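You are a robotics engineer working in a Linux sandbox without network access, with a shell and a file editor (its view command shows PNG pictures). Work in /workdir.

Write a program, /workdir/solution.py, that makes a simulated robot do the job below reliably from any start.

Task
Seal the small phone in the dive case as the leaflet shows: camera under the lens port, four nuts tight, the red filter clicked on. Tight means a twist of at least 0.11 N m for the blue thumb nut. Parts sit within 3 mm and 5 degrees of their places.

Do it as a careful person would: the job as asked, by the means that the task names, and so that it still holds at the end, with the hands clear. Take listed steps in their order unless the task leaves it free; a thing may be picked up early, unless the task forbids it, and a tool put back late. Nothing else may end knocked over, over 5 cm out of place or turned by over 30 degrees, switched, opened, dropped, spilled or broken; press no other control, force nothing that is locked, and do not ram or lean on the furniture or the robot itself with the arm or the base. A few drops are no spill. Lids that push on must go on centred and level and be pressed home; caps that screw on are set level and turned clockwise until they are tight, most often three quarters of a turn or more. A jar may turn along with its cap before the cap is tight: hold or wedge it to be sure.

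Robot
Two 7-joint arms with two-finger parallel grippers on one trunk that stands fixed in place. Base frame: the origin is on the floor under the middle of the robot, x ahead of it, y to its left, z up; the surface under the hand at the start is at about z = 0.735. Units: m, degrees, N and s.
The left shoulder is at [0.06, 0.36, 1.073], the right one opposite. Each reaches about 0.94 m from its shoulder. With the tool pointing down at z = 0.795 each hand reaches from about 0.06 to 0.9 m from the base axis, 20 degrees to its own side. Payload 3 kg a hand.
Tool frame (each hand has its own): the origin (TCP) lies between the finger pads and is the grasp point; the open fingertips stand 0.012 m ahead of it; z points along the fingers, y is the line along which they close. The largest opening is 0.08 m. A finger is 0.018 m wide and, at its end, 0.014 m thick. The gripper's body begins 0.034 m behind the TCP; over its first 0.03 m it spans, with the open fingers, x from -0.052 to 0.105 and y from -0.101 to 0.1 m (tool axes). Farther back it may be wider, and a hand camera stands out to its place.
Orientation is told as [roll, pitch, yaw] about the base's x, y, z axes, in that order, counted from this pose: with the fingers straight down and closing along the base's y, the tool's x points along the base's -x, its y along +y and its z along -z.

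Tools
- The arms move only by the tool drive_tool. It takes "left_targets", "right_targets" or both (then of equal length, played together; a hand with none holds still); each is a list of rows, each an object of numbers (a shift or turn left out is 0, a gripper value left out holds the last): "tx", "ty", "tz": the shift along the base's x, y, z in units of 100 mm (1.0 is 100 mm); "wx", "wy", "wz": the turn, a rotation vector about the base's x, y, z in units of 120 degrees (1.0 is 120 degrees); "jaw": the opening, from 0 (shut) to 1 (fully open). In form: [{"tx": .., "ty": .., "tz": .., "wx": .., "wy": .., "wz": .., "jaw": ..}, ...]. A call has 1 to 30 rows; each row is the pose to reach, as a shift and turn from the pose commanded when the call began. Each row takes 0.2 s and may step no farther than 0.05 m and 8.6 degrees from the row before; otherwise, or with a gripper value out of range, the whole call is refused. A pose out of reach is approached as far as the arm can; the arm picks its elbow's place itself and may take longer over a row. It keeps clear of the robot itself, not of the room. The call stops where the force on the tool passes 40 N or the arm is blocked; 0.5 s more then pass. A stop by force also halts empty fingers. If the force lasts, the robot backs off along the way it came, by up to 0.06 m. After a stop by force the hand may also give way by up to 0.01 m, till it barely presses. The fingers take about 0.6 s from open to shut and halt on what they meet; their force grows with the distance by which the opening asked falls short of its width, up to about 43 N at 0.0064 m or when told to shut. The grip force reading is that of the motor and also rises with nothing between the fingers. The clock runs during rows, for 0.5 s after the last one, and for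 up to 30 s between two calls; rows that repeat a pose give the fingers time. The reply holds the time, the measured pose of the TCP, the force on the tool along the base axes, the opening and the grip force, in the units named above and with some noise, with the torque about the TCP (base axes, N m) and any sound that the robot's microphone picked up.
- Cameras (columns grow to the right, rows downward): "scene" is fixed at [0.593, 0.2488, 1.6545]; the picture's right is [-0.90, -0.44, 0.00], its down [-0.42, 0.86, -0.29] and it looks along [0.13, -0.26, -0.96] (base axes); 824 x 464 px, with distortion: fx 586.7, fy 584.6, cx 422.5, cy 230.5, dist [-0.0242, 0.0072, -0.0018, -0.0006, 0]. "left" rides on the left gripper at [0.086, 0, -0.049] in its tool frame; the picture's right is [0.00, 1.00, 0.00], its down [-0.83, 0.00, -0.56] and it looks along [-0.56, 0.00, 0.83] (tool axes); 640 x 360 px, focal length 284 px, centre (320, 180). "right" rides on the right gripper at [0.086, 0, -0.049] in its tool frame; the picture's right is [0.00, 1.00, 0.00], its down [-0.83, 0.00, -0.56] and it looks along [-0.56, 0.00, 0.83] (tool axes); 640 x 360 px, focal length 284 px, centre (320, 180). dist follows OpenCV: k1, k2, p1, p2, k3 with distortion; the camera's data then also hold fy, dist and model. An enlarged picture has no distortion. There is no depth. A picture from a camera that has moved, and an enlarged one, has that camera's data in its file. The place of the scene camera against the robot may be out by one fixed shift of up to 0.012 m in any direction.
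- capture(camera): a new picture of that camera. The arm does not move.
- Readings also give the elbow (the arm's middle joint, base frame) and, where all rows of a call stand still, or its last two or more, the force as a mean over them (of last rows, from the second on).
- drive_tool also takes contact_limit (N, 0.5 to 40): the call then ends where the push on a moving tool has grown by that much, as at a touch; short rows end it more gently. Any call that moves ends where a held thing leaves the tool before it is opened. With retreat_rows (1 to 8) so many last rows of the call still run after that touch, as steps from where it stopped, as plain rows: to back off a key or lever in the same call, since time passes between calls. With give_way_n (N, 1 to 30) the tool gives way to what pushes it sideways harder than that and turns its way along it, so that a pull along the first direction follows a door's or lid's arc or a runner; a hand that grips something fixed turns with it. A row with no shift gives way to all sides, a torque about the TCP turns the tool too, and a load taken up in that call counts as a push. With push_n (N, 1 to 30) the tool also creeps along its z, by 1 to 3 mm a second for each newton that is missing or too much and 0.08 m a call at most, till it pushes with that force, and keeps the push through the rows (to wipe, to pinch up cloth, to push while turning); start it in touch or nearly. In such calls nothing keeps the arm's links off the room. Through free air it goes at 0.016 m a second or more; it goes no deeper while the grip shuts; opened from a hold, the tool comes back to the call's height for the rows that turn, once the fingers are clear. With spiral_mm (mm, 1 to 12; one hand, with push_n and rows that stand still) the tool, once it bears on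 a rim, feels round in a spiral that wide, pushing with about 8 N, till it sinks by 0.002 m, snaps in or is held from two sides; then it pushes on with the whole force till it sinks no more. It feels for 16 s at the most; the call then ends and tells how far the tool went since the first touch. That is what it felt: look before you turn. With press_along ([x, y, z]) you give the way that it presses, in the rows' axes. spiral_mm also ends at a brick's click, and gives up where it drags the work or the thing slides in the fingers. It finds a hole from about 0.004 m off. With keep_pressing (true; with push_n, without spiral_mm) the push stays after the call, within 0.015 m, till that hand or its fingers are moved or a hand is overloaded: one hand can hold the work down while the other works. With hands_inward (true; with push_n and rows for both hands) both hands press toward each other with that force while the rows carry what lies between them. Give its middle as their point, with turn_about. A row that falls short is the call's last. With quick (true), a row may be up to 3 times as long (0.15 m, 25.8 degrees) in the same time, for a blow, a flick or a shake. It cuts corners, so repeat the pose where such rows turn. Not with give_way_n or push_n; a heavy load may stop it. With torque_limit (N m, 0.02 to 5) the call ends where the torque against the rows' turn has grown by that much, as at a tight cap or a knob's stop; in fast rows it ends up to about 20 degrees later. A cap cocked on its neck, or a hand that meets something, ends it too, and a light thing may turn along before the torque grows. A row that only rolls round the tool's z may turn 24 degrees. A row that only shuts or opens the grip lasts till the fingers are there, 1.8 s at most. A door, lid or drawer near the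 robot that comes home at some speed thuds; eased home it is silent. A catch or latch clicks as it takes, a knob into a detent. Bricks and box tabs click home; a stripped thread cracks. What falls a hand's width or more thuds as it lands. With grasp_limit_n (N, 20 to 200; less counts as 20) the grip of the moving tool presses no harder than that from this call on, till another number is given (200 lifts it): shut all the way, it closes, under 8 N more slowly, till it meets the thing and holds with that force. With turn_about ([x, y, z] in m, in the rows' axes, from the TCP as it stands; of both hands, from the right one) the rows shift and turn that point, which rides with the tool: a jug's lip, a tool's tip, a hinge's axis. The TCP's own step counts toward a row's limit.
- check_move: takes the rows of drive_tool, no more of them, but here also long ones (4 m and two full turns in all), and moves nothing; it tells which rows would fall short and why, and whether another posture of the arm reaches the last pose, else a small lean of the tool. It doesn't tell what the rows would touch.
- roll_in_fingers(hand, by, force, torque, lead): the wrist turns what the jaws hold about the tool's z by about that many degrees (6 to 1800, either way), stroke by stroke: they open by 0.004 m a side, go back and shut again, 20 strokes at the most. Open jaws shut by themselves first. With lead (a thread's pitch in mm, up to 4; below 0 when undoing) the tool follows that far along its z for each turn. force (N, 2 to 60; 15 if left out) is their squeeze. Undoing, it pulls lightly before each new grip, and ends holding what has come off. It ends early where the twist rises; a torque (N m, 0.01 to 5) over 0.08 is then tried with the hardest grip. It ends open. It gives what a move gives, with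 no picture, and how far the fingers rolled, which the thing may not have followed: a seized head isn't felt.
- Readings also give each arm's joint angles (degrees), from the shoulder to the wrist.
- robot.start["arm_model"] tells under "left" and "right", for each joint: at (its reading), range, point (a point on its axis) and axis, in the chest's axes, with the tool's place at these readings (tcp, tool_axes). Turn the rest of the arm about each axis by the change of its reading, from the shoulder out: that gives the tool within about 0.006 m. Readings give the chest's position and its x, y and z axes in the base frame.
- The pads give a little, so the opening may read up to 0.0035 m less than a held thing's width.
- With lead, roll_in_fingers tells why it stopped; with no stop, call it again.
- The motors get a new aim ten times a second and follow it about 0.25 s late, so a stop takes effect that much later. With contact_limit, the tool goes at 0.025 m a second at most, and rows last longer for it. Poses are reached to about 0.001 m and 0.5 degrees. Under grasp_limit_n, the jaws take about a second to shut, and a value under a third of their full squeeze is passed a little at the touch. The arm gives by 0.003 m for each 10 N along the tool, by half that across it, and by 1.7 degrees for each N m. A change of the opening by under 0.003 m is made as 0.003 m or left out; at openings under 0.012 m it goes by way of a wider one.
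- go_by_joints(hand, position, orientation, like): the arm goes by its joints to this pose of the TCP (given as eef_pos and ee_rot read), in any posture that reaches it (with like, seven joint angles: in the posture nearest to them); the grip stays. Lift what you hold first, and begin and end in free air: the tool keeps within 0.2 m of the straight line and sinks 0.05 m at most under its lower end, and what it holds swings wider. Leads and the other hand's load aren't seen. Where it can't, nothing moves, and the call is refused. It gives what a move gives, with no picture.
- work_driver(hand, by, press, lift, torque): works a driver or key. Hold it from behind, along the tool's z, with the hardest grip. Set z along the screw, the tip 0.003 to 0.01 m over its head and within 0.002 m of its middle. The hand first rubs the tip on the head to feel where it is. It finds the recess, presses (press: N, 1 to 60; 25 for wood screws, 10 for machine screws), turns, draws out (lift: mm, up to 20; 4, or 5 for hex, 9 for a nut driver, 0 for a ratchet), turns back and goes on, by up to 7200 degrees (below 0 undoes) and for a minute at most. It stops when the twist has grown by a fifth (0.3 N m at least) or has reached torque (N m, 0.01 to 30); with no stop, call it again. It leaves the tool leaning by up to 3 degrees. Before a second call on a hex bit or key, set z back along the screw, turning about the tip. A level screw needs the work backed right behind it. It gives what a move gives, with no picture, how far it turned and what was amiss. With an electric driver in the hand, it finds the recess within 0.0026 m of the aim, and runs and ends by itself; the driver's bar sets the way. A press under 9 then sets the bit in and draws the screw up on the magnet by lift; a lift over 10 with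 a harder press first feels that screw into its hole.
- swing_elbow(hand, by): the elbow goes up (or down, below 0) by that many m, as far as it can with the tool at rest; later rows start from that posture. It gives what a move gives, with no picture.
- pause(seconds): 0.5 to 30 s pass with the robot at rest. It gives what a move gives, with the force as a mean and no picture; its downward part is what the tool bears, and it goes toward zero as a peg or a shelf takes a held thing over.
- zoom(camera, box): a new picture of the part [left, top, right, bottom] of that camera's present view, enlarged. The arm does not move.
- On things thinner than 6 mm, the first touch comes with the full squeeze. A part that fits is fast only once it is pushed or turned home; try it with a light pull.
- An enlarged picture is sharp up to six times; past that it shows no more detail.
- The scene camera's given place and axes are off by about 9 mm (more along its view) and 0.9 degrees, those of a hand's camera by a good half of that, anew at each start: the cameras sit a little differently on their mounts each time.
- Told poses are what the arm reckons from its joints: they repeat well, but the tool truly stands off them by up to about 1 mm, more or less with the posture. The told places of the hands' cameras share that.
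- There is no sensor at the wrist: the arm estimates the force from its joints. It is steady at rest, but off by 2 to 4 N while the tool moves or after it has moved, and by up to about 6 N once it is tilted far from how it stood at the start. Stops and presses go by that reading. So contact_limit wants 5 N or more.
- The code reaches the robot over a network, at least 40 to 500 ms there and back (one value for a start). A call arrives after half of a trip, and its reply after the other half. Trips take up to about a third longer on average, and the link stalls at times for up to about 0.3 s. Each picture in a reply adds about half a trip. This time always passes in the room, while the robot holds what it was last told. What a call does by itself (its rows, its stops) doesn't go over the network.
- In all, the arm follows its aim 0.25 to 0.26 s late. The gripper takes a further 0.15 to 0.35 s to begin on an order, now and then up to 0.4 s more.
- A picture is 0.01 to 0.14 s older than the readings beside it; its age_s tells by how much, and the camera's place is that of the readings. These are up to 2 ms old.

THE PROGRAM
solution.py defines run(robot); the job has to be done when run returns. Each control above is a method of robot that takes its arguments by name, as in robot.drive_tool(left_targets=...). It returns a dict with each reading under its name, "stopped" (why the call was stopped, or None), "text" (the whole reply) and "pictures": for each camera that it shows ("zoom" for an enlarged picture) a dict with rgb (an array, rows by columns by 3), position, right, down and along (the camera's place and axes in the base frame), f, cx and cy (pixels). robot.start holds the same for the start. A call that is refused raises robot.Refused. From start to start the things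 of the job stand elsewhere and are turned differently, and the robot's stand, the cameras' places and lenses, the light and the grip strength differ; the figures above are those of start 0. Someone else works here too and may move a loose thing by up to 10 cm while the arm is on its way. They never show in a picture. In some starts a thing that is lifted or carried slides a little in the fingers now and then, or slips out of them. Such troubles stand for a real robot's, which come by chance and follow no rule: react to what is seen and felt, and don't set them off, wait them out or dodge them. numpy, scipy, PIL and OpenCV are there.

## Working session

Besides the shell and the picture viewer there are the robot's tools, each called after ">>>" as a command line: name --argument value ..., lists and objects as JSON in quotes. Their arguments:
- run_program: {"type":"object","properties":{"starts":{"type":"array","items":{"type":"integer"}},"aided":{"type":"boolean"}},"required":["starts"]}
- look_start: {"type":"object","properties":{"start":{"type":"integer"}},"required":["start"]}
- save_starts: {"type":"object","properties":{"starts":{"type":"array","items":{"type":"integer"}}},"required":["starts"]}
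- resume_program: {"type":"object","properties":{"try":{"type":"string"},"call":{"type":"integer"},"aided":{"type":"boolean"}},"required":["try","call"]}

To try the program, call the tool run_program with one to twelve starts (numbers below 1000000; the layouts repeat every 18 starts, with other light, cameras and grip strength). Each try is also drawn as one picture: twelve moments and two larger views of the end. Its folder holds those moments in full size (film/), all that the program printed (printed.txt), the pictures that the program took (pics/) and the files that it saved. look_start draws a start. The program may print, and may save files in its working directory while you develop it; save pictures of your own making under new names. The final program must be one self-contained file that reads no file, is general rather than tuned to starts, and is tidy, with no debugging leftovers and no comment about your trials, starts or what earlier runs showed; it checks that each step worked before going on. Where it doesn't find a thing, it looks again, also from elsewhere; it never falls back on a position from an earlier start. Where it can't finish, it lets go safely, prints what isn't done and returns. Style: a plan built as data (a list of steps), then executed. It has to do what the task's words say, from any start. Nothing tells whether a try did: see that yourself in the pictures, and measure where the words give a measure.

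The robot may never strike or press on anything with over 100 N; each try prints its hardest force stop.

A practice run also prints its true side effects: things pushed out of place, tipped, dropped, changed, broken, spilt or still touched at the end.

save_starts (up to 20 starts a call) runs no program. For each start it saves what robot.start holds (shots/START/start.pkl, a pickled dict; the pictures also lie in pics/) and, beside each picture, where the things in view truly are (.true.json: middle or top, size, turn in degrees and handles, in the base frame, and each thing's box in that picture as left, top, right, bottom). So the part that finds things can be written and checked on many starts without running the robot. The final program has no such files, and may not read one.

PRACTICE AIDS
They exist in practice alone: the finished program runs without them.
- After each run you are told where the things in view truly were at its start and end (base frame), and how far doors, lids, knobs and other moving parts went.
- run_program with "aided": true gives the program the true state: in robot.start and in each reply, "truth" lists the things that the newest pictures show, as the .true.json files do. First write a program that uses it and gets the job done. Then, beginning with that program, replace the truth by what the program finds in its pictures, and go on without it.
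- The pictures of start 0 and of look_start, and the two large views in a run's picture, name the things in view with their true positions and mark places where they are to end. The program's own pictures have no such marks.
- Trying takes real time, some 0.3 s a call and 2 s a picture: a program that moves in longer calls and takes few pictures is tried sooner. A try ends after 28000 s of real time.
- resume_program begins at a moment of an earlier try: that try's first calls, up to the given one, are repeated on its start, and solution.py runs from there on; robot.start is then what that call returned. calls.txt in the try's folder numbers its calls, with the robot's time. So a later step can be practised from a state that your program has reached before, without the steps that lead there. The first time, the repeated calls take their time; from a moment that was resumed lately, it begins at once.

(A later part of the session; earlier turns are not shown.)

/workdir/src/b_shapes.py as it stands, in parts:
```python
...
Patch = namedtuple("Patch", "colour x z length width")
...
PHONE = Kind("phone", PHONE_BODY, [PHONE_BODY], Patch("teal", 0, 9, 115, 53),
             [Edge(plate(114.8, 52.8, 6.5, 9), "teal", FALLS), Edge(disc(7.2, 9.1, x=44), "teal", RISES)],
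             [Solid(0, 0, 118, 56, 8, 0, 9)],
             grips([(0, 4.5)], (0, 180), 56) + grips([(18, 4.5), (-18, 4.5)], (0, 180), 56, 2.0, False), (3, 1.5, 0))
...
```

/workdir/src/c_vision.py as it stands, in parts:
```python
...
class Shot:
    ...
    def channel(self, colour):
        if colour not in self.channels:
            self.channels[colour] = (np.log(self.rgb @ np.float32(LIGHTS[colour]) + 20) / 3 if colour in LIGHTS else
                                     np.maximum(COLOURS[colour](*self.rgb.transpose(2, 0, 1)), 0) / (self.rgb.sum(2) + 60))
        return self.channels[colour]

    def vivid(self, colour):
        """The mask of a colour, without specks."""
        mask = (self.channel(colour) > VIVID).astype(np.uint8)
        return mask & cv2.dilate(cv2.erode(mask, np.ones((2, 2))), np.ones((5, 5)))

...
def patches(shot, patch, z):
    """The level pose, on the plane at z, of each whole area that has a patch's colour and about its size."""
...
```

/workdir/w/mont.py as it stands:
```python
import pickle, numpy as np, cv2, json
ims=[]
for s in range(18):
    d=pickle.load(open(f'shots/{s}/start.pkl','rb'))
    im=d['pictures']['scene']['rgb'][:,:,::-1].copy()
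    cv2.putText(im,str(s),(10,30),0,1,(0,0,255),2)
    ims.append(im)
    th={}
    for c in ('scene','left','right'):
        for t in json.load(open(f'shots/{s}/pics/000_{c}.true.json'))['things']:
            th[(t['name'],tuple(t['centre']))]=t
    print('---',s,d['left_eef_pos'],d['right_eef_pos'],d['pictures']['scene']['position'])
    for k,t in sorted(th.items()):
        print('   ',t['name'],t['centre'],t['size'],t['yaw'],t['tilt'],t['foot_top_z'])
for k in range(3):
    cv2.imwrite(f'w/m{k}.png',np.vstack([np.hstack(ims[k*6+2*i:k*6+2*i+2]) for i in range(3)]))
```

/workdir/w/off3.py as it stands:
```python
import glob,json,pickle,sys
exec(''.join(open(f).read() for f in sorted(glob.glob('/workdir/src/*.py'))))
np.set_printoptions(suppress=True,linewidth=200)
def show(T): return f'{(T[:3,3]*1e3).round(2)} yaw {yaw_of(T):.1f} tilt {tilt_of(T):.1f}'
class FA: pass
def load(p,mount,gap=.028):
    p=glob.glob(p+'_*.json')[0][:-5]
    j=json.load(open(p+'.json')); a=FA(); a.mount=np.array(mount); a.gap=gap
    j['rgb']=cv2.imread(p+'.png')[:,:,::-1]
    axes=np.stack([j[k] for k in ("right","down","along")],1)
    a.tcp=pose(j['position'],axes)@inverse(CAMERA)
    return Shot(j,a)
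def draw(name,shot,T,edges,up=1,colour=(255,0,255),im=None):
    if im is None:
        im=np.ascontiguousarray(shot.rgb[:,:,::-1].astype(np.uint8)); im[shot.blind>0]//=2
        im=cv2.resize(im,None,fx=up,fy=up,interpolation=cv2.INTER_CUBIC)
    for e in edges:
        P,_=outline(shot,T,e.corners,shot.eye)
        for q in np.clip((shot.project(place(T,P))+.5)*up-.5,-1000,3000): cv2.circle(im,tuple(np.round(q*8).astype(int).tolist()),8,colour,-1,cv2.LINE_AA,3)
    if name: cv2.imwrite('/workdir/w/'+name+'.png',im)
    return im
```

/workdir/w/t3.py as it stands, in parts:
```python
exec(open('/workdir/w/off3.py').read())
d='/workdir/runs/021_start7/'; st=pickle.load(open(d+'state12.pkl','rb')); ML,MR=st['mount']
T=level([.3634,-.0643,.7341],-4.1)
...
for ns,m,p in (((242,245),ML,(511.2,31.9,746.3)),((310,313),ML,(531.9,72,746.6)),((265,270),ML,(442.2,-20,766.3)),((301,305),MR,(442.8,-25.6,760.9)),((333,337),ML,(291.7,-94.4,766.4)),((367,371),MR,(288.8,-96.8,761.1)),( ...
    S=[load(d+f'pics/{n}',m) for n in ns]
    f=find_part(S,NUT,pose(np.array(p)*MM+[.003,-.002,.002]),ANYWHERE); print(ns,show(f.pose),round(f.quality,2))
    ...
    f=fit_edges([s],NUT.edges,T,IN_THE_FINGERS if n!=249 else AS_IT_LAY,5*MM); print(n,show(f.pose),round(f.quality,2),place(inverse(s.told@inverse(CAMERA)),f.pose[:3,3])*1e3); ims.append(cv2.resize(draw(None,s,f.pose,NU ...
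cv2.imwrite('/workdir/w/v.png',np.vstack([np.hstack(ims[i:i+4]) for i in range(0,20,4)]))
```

```bash
cd /workdir; python w/mont.py | cut -c1-150 | head -170; nproc; free -g
```

```text
--- 0 [0.5666, 0.2732, 1.0492] [0.5337, -0.2067, 1.064] [0.593  0.2488 1.6545]
    blue thumb nut [0.611, 0.237, 0.746] [0.018, 0.018, 0.011] -15.0 0 [0.741, 0.752]
    blue thumb nut [0.664, 0.269, 0.745] [0.018, 0.018, 0.011] 28.0 43 [0.733, 0.757]
    blue thumb nut [0.691, 0.229, 0.746] [0.018, 0.018, 0.011] 174.0 0 [0.741, 0.752]
    blue thumb nut [0.862, 0.109, 0.746] [0.018, 0.018, 0.011] 175.0 0 [0.741, 0.752]
    clear housing lid [0.71, -0.15, 0.75] [0.1, 0.166, 0.018] -92.0 0 [0.741, 0.759]
    dive case board [0.734, 0.0, 0.738] [0.52, 0.27, 0.006] -93.0 0 [0.735, 0.741]
    dive housing [0.741, 0.0, 0.756] [0.1, 0.181, 0.03] -93.0 0 [0.741, 0.771]
    red lens filter [0.617, -0.009, 0.747] [0.035, 0.035, 0.013] -2.0 0 [0.741, 0.754]
    small teal phone [0.696, 0.119, 0.745] [0.056, 0.118, 0.009] 85.0 0 [0.741, 0.75]
--- 1 [0.5161, 0.1829, 1.0666] [0.5739, -0.2875, 1.0413] [ 0.4865 -0.0713  1.6728]
    blue thumb nut [0.61, 0.018, 0.746] [0.018, 0.018, 0.011] 9.0 0 [0.741, 0.752]
    blue thumb nut [0.691, 0.165, 0.746] [0.018, 0.018, 0.011] -104.0 0 [0.741, 0.752]
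    blue thumb nut [0.803, 0.214, 0.746] [0.018, 0.018, 0.011] -12.0 0 [0.741, 0.752]
    blue thumb nut [0.888, 0.056, 0.743] [0.018, 0.018, 0.011] 82.0 90 [0.732, 0.755]
    clear housing lid [0.755, -0.268, 0.75] [0.1, 0.166, 0.018] -167.0 0 [0.741, 0.759]
    dive case board [0.741, -0.046, 0.738] [0.52, 0.27, 0.006] -89.0 0 [0.735, 0.741]
    dive housing [0.749, -0.046, 0.756] [0.1, 0.181, 0.03] -89.0 0 [0.741, 0.771]
    red lens filter [0.642, 0.218, 0.746] [0.035, 0.035, 0.013] -156.0 17 [0.733, 0.759]
    small teal phone [0.764, 0.064, 0.745] [0.056, 0.118, 0.009] -75.0 0 [0.741, 0.75]
--- 2 [0.4376, 0.2923, 1.0352] [0.6331, -0.1218, 1.0515] [0.3239 0.1106 1.6778]
    blue thumb nut [0.496, 0.307, 0.743] [0.018, 0.018, 0.011] -63.0 22 [0.734, 0.753]
    blue thumb nut [0.584, 0.322, 0.746] [0.018, 0.018, 0.011] 0.0 0 [0.741, 0.752]
    blue thumb nut [0.587, 0.203, 0.746] [0.018, 0.018, 0.011] -178.0 0 [0.741, 0.752]
    blue thumb nut [0.772, 0.265, 0.746] [0.018, 0.018, 0.011] 95.0 0 [0.741, 0.752]
    clear housing lid [0.574, -0.11, 0.75] [0.1, 0.166, 0.018] 43.0 0 [0.741, 0.759]
    dive case board [0.631, 0.125, 0.738] [0.52, 0.27, 0.006] -93.0 0 [0.735, 0.741]
    dive case leaflet [0.921, -0.022, 0.868] [0.42, 0.193, 0.265] -93.0 0 [0.735, 1.0]
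    dive housing [0.638, 0.124, 0.756] [0.1, 0.181, 0.03] -93.0 0 [0.741, 0.771]
    red lens filter [0.499, 0.237, 0.747] [0.035, 0.035, 0.013] 172.0 19 [0.735, 0.759]
    small teal phone [0.679, 0.31, 0.745] [0.056, 0.118, 0.009] 148.0 0 [0.741, 0.75]
--- 3 [0.558, 0.1145, 1.0575] [0.5223, -0.2473, 1.0287] [0.519  0.5527 1.3805]
    blue thumb nut [0.571, 0.104, 0.746] [0.018, 0.018, 0.011] -84.0 0 [0.741, 0.752]
    blue thumb nut [0.579, 0.148, 0.746] [0.018, 0.018, 0.011] 17.0 0 [0.741, 0.752]
    blue thumb nut [0.635, 0.16, 0.746] [0.018, 0.018, 0.011] 147.0 0 [0.741, 0.752]
    blue thumb nut [0.774, 0.015, 0.746] [0.018, 0.018, 0.011] 173.0 0 [0.741, 0.752]
    clear housing lid [0.685, -0.292, 0.75] [0.1, 0.166, 0.018] 144.0 0 [0.741, 0.759]
    dive case board [0.64, -0.095, 0.738] [0.52, 0.27, 0.006] -90.0 0 [0.735, 0.741]
    dive housing [0.647, -0.095, 0.756] [0.1, 0.181, 0.03] -90.0 0 [0.741, 0.771]
    red lens filter [0.737, 0.14, 0.747] [0.035, 0.035, 0.013] 40.0 0 [0.741, 0.754]
    small teal phone [0.606, 0.024, 0.745] [0.056, 0.118, 0.009] -64.0 0 [0.741, 0.75]
--- 4 [0.5833, 0.1943, 0.9939] [0.5538, -0.3257, 1.0884] [0.2054 0.7431 1.6044]
    blue thumb nut [0.556, 0.183, 0.746] [0.018, 0.018, 0.011] 50.0 0 [0.741, 0.752]
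    blue thumb nut [0.645, 0.012, 0.746] [0.018, 0.018, 0.011] 34.0 0 [0.741, 0.752]
    blue thumb nut [0.693, 0.165, 0.746] [0.018, 0.018, 0.011] 15.0 0 [0.741, 0.752]
    blue thumb nut [0.803, 0.124, 0.746] [0.018, 0.018, 0.011] 158.0 0 [0.741, 0.752]
    clear housing lid [0.638, -0.301, 0.75] [0.1, 0.166, 0.018] -91.0 0 [0.741, 0.759]
    dive case board [0.679, -0.063, 0.738] [0.52, 0.27, 0.006] -91.0 0 [0.735, 0.741]
    dive case leaflet [0.975, 0.058, 0.868] [0.42, 0.193, 0.265] -78.0 0 [0.735, 1.0]
    dive housing [0.629, -0.085, 0.756] [0.1, 0.181, 0.03] 100.0 0 [0.741, 0.771]
    red lens filter [0.55, 0.06, 0.747] [0.035, 0.035, 0.013] 28.0 0 [0.741, 0.754]
    small teal phone [0.696, 0.066, 0.745] [0.056, 0.118, 0.009] -91.0 0 [0.741, 0.75]
--- 5 [0.6395, 0.217, 1.0268] [0.5693, -0.3059, 0.9976] [ 0.4959 -0.2686  1.6608]
    blue thumb nut [0.596, -0.027, 0.746] [0.018, 0.018, 0.011] -156.0 0 [0.741, 0.752]
    blue thumb nut [0.609, 0.028, 0.746] [0.018, 0.018, 0.011] -48.0 0 [0.741, 0.752]
    blue thumb nut [0.774, 0.262, 0.744] [0.018, 0.018, 0.011] 123.0 24 [0.734, 0.753]
    blue thumb nut [0.84, 0.215, 0.746] [0.018, 0.018, 0.011] -145.0 0 [0.741, 0.752]
    clear housing lid [0.671, -0.236, 0.75] [0.1, 0.166, 0.018] -115.0 0 [0.741, 0.759]
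    dive case board [0.723, -0.005, 0.738] [0.52, 0.27, 0.006] -92.0 0 [0.735, 0.741]
    dive housing [0.791, -0.051, 0.756] [0.1, 0.181, 0.03] -13.0 0 [0.741, 0.771]
    red lens filter [0.616, 0.161, 0.747] [0.035, 0.035, 0.013] 59.0 0 [0.741, 0.754]
    small teal phone [0.776, 0.137, 0.745] [0.056, 0.118, 0.009] 98.0 0 [0.741, 0.75]
--- 6 [0.539, 0.215, 1.0086] [0.6301, -0.2233, 1.0014] [0.0474 0.8588 1.4586]
    blue thumb nut [0.528, 0.158, 0.746] [0.018, 0.018, 0.011] -94.0 0 [0.741, 0.752]
    blue thumb nut [0.575, 0.182, 0.746] [0.018, 0.018, 0.011] -145.0 0 [0.741, 0.752]
    blue thumb nut [0.736, 0.239, 0.746] [0.018, 0.018, 0.011] -90.0 0 [0.741, 0.752]
    blue thumb nut [0.784, 0.077, 0.74] [0.018, 0.018, 0.011] -25.0 0 [0.735, 0.746]
    clear housing lid [0.615, -0.204, 0.75] [0.1, 0.166, 0.018] -21.0 0 [0.741, 0.759]
    dive case board [0.622, -0.012, 0.738] [0.52, 0.27, 0.006] -89.0 0 [0.735, 0.741]
    dive case leaflet [0.914, 0.048, 0.868] [0.42, 0.193, 0.265] -88.0 0 [0.735, 1.0]
    dive housing [0.556, -0.005, 0.756] [0.1, 0.181, 0.03] 110.0 0 [0.741, 0.771]
    red lens filter [0.626, 0.257, 0.746] [0.035, 0.035, 0.013] 126.0 14 [0.733, 0.758]
    small teal phone [0.634, 0.119, 0.745] [0.056, 0.118, 0.009] -89.0 0 [0.741, 0.75]
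--- 7 [0.6407, 0.2477, 0.9828] [0.5476, -0.2624, 0.9945] [ 0.4392 -0.0725  1.7182]
    blue thumb nut [0.512, 0.031, 0.746] [0.018, 0.018, 0.011] 70.0 0 [0.741, 0.752]
    blue thumb nut [0.526, 0.232, 0.746] [0.018, 0.018, 0.011] 157.0 0 [0.741, 0.752]
    blue thumb nut [0.533, 0.072, 0.746] [0.018, 0.018, 0.011] 127.0 0 [0.741, 0.752]
    blue thumb nut [0.784, 0.01, 0.744] [0.018, 0.018, 0.011] -109.0 31 [0.733, 0.755]
    clear housing lid [0.686, -0.207, 0.75] [0.1, 0.166, 0.018] 147.0 0 [0.741, 0.759]
    dive case board [0.642, -0.01, 0.738] [0.52, 0.27, 0.006] -93.0 0 [0.735, 0.741]
    dive case leaflet [0.941, -0.022, 0.868] [0.42, 0.193, 0.265] -82.0 0 [0.735, 1.0]
    dive housing [0.65, -0.011, 0.756] [0.1, 0.181, 0.03] -93.0 0 [0.741, 0.771]
    red lens filter [0.524, 0.163, 0.747] [0.035, 0.035, 0.013] 35.0 0 [0.741, 0.754]
    small teal phone [0.681, 0.141, 0.745] [0.056, 0.118, 0.009] 91.0 0 [0.741, 0.75]
--- 8 [0.5867, 0.2922, 1.0619] [0.4902, -0.2429, 1.0102] [ 0.4648 -0.0277  1.6711]
    blue thumb nut [0.555, -0.038, 0.746] [0.018, 0.018, 0.011] 35.0 0 [0.741, 0.752]
    blue thumb nut [0.573, 0.22, 0.74] [0.018, 0.018, 0.011] -124.0 0 [0.735, 0.746]
    blue thumb nut [0.707, 0.075, 0.746] [0.018, 0.018, 0.011] 161.0 0 [0.741, 0.752]
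    blue thumb nut [0.793, 0.158, 0.74] [0.018, 0.018, 0.011] 127.0 0 [0.735, 0.746]
    clear housing lid [0.663, -0.228, 0.75] [0.1, 0.166, 0.018] -166.0 0 [0.741, 0.759]
    dive case board [0.668, -0.067, 0.738] [0.52, 0.27, 0.006] -84.0 0 [0.735, 0.741]
    dive housing [0.715, -0.022, 0.756] [0.1, 0.181, 0.03] -84.0 0 [0.741, 0.771]
    red lens filter [0.621, 0.081, 0.747] [0.035, 0.035, 0.013] -31.0 0 [0.741, 0.754]
    small teal phone [0.682, 0.187, 0.745] [0.056, 0.118, 0.009] 10.0 0 [0.741, 0.75]
--- 9 [0.557, 0.151, 0.9828] [0.5124, -0.3164, 0.9814] [ 0.43   -0.1942  1.7295]
    blue thumb nut [0.575, 0.062, 0.746] [0.018, 0.018, 0.011] 47.0 0 [0.741, 0.752]
    blue thumb nut [0.614, 0.048, 0.746] [0.018, 0.018, 0.011] -16.0 0 [0.741, 0.752]
    blue thumb nut [0.62, -0.023, 0.746] [0.018, 0.018, 0.011] 73.0 0 [0.741, 0.752]
    blue thumb nut [0.833, -0.051, 0.744] [0.018, 0.018, 0.011] 108.0 25 [0.734, 0.753]
    clear housing lid [0.72, -0.339, 0.75] [0.1, 0.166, 0.018] -147.0 0 [0.741, 0.759]
    dive case board [0.69, -0.145, 0.738] [0.52, 0.27, 0.006] -90.0 0 [0.735, 0.741]
    dive housing [0.558, -0.184, 0.756] [0.1, 0.181, 0.03] -3.0 0 [0.741, 0.771]
    red lens filter [0.549, 0.12, 0.745] [0.035, 0.035, 0.013] 119.0 11 [0.734, 0.755]
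    small teal phone [0.765, -0.079, 0.745] [0.056, 0.118, 0.009] -171.0 0 [0.741, 0.75]
--- 10 [0.5075, 0.2065, 1.0538] [0.552, -0.1297, 1.0049] [0.4662 0.1263 1.6457]
    blue thumb nut [0.536, -0.011, 0.746] [0.018, 0.018, 0.011] 121.0 0 [0.741, 0.752]
    blue thumb nut [0.675, 0.237, 0.746] [0.018, 0.018, 0.011] -32.0 0 [0.741, 0.752]
    blue thumb nut [0.744, 0.233, 0.746] [0.018, 0.018, 0.011] -35.0 0 [0.741, 0.752]
    blue thumb nut [0.783, 0.184, 0.743] [0.018, 0.018, 0.011] 119.0 23 [0.734, 0.753]
    clear housing lid [0.608, -0.169, 0.75] [0.1, 0.166, 0.018] -139.0 0 [0.741, 0.759]
    dive case board [0.64, 0.005, 0.738] [0.52, 0.27, 0.006] -90.0 0 [0.735, 0.741]
    dive case leaflet [0.939, -0.043, 0.868] [0.42, 0.193, 0.265] -98.0 0 [0.735, 1.0]
    dive housing [0.669, 0.019, 0.756] [0.1, 0.181, 0.03] -108.0 0 [0.741, 0.771]
    red lens filter [0.496, 0.176, 0.745] [0.035, 0.035, 0.013] -81.0 14 [0.734, 0.756]
    small teal phone [0.604, 0.168, 0.745] [0.056, 0.118, 0.009] 105.0 0 [0.741, 0.75]
--- 11 [0.5534, 0.2131, 1.0863] [0.4507, -0.2529, 1.0167] [0.4383 0.7038 1.0629]
    blue thumb nut [0.521, 0.123, 0.746] [0.018, 0.018, 0.011] -114.0 0 [0.741, 0.752]
    blue thumb nut [0.57, 0.167, 0.746] [0.018, 0.018, 0.011] 124.0 0 [0.741, 0.752]
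    blue thumb nut [0.743, -0.016, 0.746] [0.018, 0.018, 0.011] -52.0 0 [0.741, 0.752]
    blue thumb nut [0.745, 0.145, 0.746] [0.018, 0.018, 0.011] 106.0 0 [0.741, 0.752]
    clear housing lid [0.661, -0.266, 0.75] [0.1, 0.166, 0.018] 58.0 0 [0.741, 0.759]
    dive case board [0.626, -0.093, 0.738] [0.52, 0.27, 0.006] -91.0 0 [0.735, 0.741]
    dive housing [0.634, -0.093, 0.756] [0.1, 0.181, 0.03] -91.0 0 [0.741, 0.771]
    red lens filter [0.502, 0.057, 0.747] [0.035, 0.035, 0.013] 114.0 0 [0.741, 0.754]
    small teal phone [0.625, 0.008, 0.745] [0.056, 0.118, 0.009] 99.0 0 [0.741, 0.75]
--- 12 [0.6003, 0.2715, 1.0425] [0.6094, -0.3141, 1.0065] [ 0.3342 -0.1554  2.0493]
    blue thumb nut [0.642, 0.201, 0.746] [0.018, 0.018, 0.011] -121.0 0 [0.741, 0.752]
    blue thumb nut [0.705, 0.013, 0.746] [0.018, 0.018, 0.011] 20.0 0 [0.741, 0.752]
    blue thumb nut [0.774, 0.276, 0.743] [0.018, 0.018, 0.011] -4.0 90 [0.732, 0.755]
    blue thumb nut [0.778, 0.031, 0.74] [0.018, 0.018, 0.011] 172.0 0 [0.735, 0.746]
    clear housing lid [0.63, -0.189, 0.75] [0.1, 0.166, 0.018] -173.0 0 [0.741, 0.759]
    dive case board [0.629, 0.01, 0.738] [0.52, 0.27, 0.006] -93.0 0 [0.735, 0.741]
    dive housing [0.553, 0.008, 0.756] [0.1, 0.181, 0.03] 55.0 0 [0.741, 0.771]
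    red lens filter [0.67, 0.258, 0.747] [0.035, 0.035, 0.013] -15.0 0 [0.741, 0.754]
    small teal phone [0.544, 0.222, 0.745] [0.056, 0.118, 0.009] -174.0 0 [0.741, 0.75]
--- 13 [0.6277, 0.2027, 1.0633] [0.5739, -0.3526, 1.0288] [ 0.3803 -0.0882  1.7295]
    blue thumb nut [0.55, 0.11, 0.746] [0.018, 0.018, 0.011] -93.0 0 [0.741, 0.752]
    blue thumb nut [0.566, 0.055, 0.746] [0.018, 0.018, 0.011] 44.0 0 [0.741, 0.752]
    blue thumb nut [0.607, 0.144, 0.746] [0.018, 0.018, 0.011] -74.0 0 [0.741, 0.752]
    blue thumb nut [0.796, 0.049, 0.746] [0.018, 0.018, 0.011] 108.0 0 [0.741, 0.752]
    clear housing lid [0.665, -0.364, 0.75] [0.1, 0.166, 0.018] 1.0 0 [0.741, 0.759]
    dive case board [0.681, -0.113, 0.738] [0.52, 0.27, 0.006] -90.0 0 [0.735, 0.741]
    dive housing [0.635, -0.137, 0.756] [0.1, 0.181, 0.03] -108.0 0 [0.741, 0.771]
    red lens filter [0.592, -0.024, 0.747] [0.035, 0.035, 0.013] -141.0 0 [0.741, 0.754]
    small teal phone [0.703, 0.029, 0.745] [0.056, 0.118, 0.009] -104.0 0 [0.741, 0.75]
--- 14 [0.5827, 0.2471, 1.032] [0.5816, -0.2596, 1.0152] [ 0.2597 -0.0609  1.7081]
    blue thumb nut [0.656, -0.021, 0.746] [0.018, 0.018, 0.011] -53.0 0 [0.741, 0.752]
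    blue thumb nut [0.665, 0.227, 0.746] [0.018, 0.018, 0.011] -171.0 0 [0.741, 0.752]
    blue thumb nut [0.701, 0.213, 0.746] [0.018, 0.018, 0.011] -116.0 0 [0.741, 0.752]
    blue thumb nut [0.77, 0.21, 0.745] [0.018, 0.018, 0.011] -48.0 33 [0.733, 0.756]
    clear housing lid [0.665, -0.263, 0.75] [0.1, 0.166, 0.018] -147.0 0 [0.741, 0.759]
    dive case board [0.637, -0.014, 0.738] [0.52, 0.27, 0.006] -88.0 0 [0.735, 0.741]
    dive case leaflet [0.919, -0.03, 0.868] [0.42, 0.193, 0.265] -87.0 0 [0.735, 1.0]
    dive housing [0.51, 0.02, 0.756] [0.1, 0.181, 0.03] -151.0 0 [0.741, 0.771]
    red lens filter [0.617, 0.248, 0.747] [0.035, 0.035, 0.013] 63.0 20 [0.733, 0.761]
    small teal phone [0.688, 0.132, 0.745] [0.056, 0.118, 0.009] -93.0 0 [0.741, 0.75]
--- 15 [0.6206, 0.1652, 1.038] [0.5272, -0.3704, 1.0376] [ 0.337  -0.0118  1.6719]
    blue thumb nut [0.546, 0.002, 0.74] [0.018, 0.018, 0.011] -130.0 0 [0.735, 0.746]
    blue thumb nut [0.59, 0.014, 0.746] [0.018, 0.018, 0.011] 163.0 0 [0.741, 0.752]
    blue thumb nut [0.705, -0.001, 0.746] [0.018, 0.018, 0.011] -5.0 0 [0.741, 0.752]
    blue thumb nut [0.821, -0.044, 0.746] [0.018, 0.018, 0.011] -114.0 0 [0.741, 0.752]
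    clear housing lid [0.647, -0.385, 0.75] [0.1, 0.166, 0.018] -27.0 0 [0.741, 0.759]
    dive case board [0.693, -0.183, 0.738] [0.52, 0.27, 0.006] -91.0 0 [0.735, 0.741]
    dive housing [0.694, -0.185, 0.756] [0.1, 0.181, 0.03] 116.0 0 [0.741, 0.771]
    red lens filter [0.648, -0.046, 0.747] [0.035, 0.035, 0.013] -96.0 0 [0.741, 0.754]
    small teal phone [0.774, 0.081, 0.745] [0.056, 0.118, 0.009] 86.0 10 [0.735, 0.755]
--- 16 [0.6142, 0.2591, 1.0006] [0.4813, -0.196, 0.9885] [ 0.4867 -0.1194  1.7237]
    blue thumb nut [0.596, 0.224, 0.74] [0.018, 0.018, 0.011] 53.0 0 [0.735, 0.746]
    blue thumb nut [0.648, 0.148, 0.746] [0.018, 0.018, 0.011] 148.0 0 [0.741, 0.752]
    blue thumb nut [0.651, 0.101, 0.746] [0.018, 0.018, 0.011] 161.0 0 [0.741, 0.752]
2
               total        used        free      shared  buff/cache   available
Mem:               3           0           3           0           0           3
Swap:              0           0           0
```

```bash
cd /workdir; ls runs/021_start7/pics | grep png | sed -n '108,150p' | tr '\n' ' '; grep -n capture runs/021_start7/calls.txt | tail -30
```

```text
424_zoom.png 432_zoom.png 439_zoom.png 440_zoom.png 443_zoom.png 444_zoom.png 449_left.png 451_left.png 453_left.png 456_right.png 458_right.png 460_right.png 464_zoom.png 467_zoom.png 469_zoom.png 477_zoom.png 478_zoom.png 481_zoom.png 482_zoom.png 487_left.png 489_left.png 491_left.png 494_right.png 496_right.png 498_right.png 502_zoom.png 505_zoom.png 509_left.png 511_left.png 513_left.png 516_right.png 518_right.png 520_right.png 525_zoom.png 528_zoom.png 532_left.png 534_left.png 536_left.png 539_right.png 541_right.png 543_right.png 547_zoom.png 550_zoom.png 59:59 69.5 s capture
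62:62 73.2 s capture
64:64 75.5 s capture
66:66 77.7 s capture
159:159 188.3 s capture
191:191 228.2 s capture
402:402 937.7 s capture
404:404 940.5 s capture
406:406 942.3 s capture
409:409 946.6 s capture
411:411 948.7 s capture
413:413 950.9 s capture
439:439 993.4 s capture
441:441 995.5 s capture
443:443 997.7 s capture
446:446 1001.4 s capture
448:448 1003.6 s capture
450:450 1005.7 s capture
461:461 1022.6 s capture
463:463 1025.4 s capture
465:465 1027.6 s capture
468:468 1031.6 s capture
470:470 1033.8 s capture
472:472 1035.9 s capture
483:483 1053.7 s capture
485:485 1055.9 s capture
487:487 1058.4 s capture
490:490 1062.7 s capture
492:492 1064.8 s capture
494:494 1067.0 s capture
```

```bash
cd /workdir; cat > w/t4.py <<'E'
exec(open('/workdir/w/off3.py').read())
d='/workdir/runs/021_start7/'; st=pickle.load(open(d+'state12.pkl','rb')); ML,MR=st['mount']
ims=[]
for n,m in ((487,ML),(489,ML),(491,ML),(494,MR),(496,MR),(498,MR)):
    s=load(d+f'pics/{n}',m,.015)
    im=s.rgb[:,:,::-1].astype(np.uint8)
    v=np.zeros_like(im); v[...,2]=np.clip(s.channel('yellow')*800,0,255); v[...,1]=s.vivid('yellow')*150; v[...,0]=s.vivid('teal')*255
    ims.append(np.hstack([im,v]))
    print(n,[show(T) for T in patches(s,Patch("yellow",-12,29,50,16),.7346+.029)],'|',[show(T) for T in patches(s,PHONE.patch,.7346+.013)])
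cv2.imwrite('/workdir/w/v.png',cv2.resize(np.vstack(ims),None,fx=.8,fy=.8))
E
python w/t4.py
```

```text
487 ['[350.03 -66.52 763.6 ] yaw 178.1 tilt 0.0', '[294.27 -57.19 763.6 ] yaw 88.9 tilt 0.0', '[433.76 -73.7  763.6 ] yaw 84.2 tilt 0.0', '[866.77  94.63 763.6 ] yaw 71.0 tilt 0.0'] | []
489 ['[435.64 -78.13 763.6 ] yaw 82.5 tilt 0.0'] | []
491 ['[349.17 -66.46 763.6 ] yaw 0.7 tilt 0.0', '[290.05 -64.96 763.6 ] yaw 87.5 tilt 0.0', '[430.08 -74.15 763.6 ] yaw 84.8 tilt 0.0'] | []
494 ['[436.35 -81.34 763.6 ] yaw 87.9 tilt 0.0', '[869.48 112.67 763.6 ] yaw 81.1 tilt 0.0'] | []
496 ['[437.61 -87.11 763.6 ] yaw 73.7 tilt 0.0'] | []
498 ['[349.86 -68.97 763.6 ] yaw 176.0 tilt 0.0', '[431.03 -84.97 763.6 ] yaw 83.4 tilt 0.0', '[290.05 -68.85 763.6 ] yaw 86.7 tilt 0.0', '[ 238.06 -163.88  763.6 ] yaw 87.8 tilt 0.0'] | []
```

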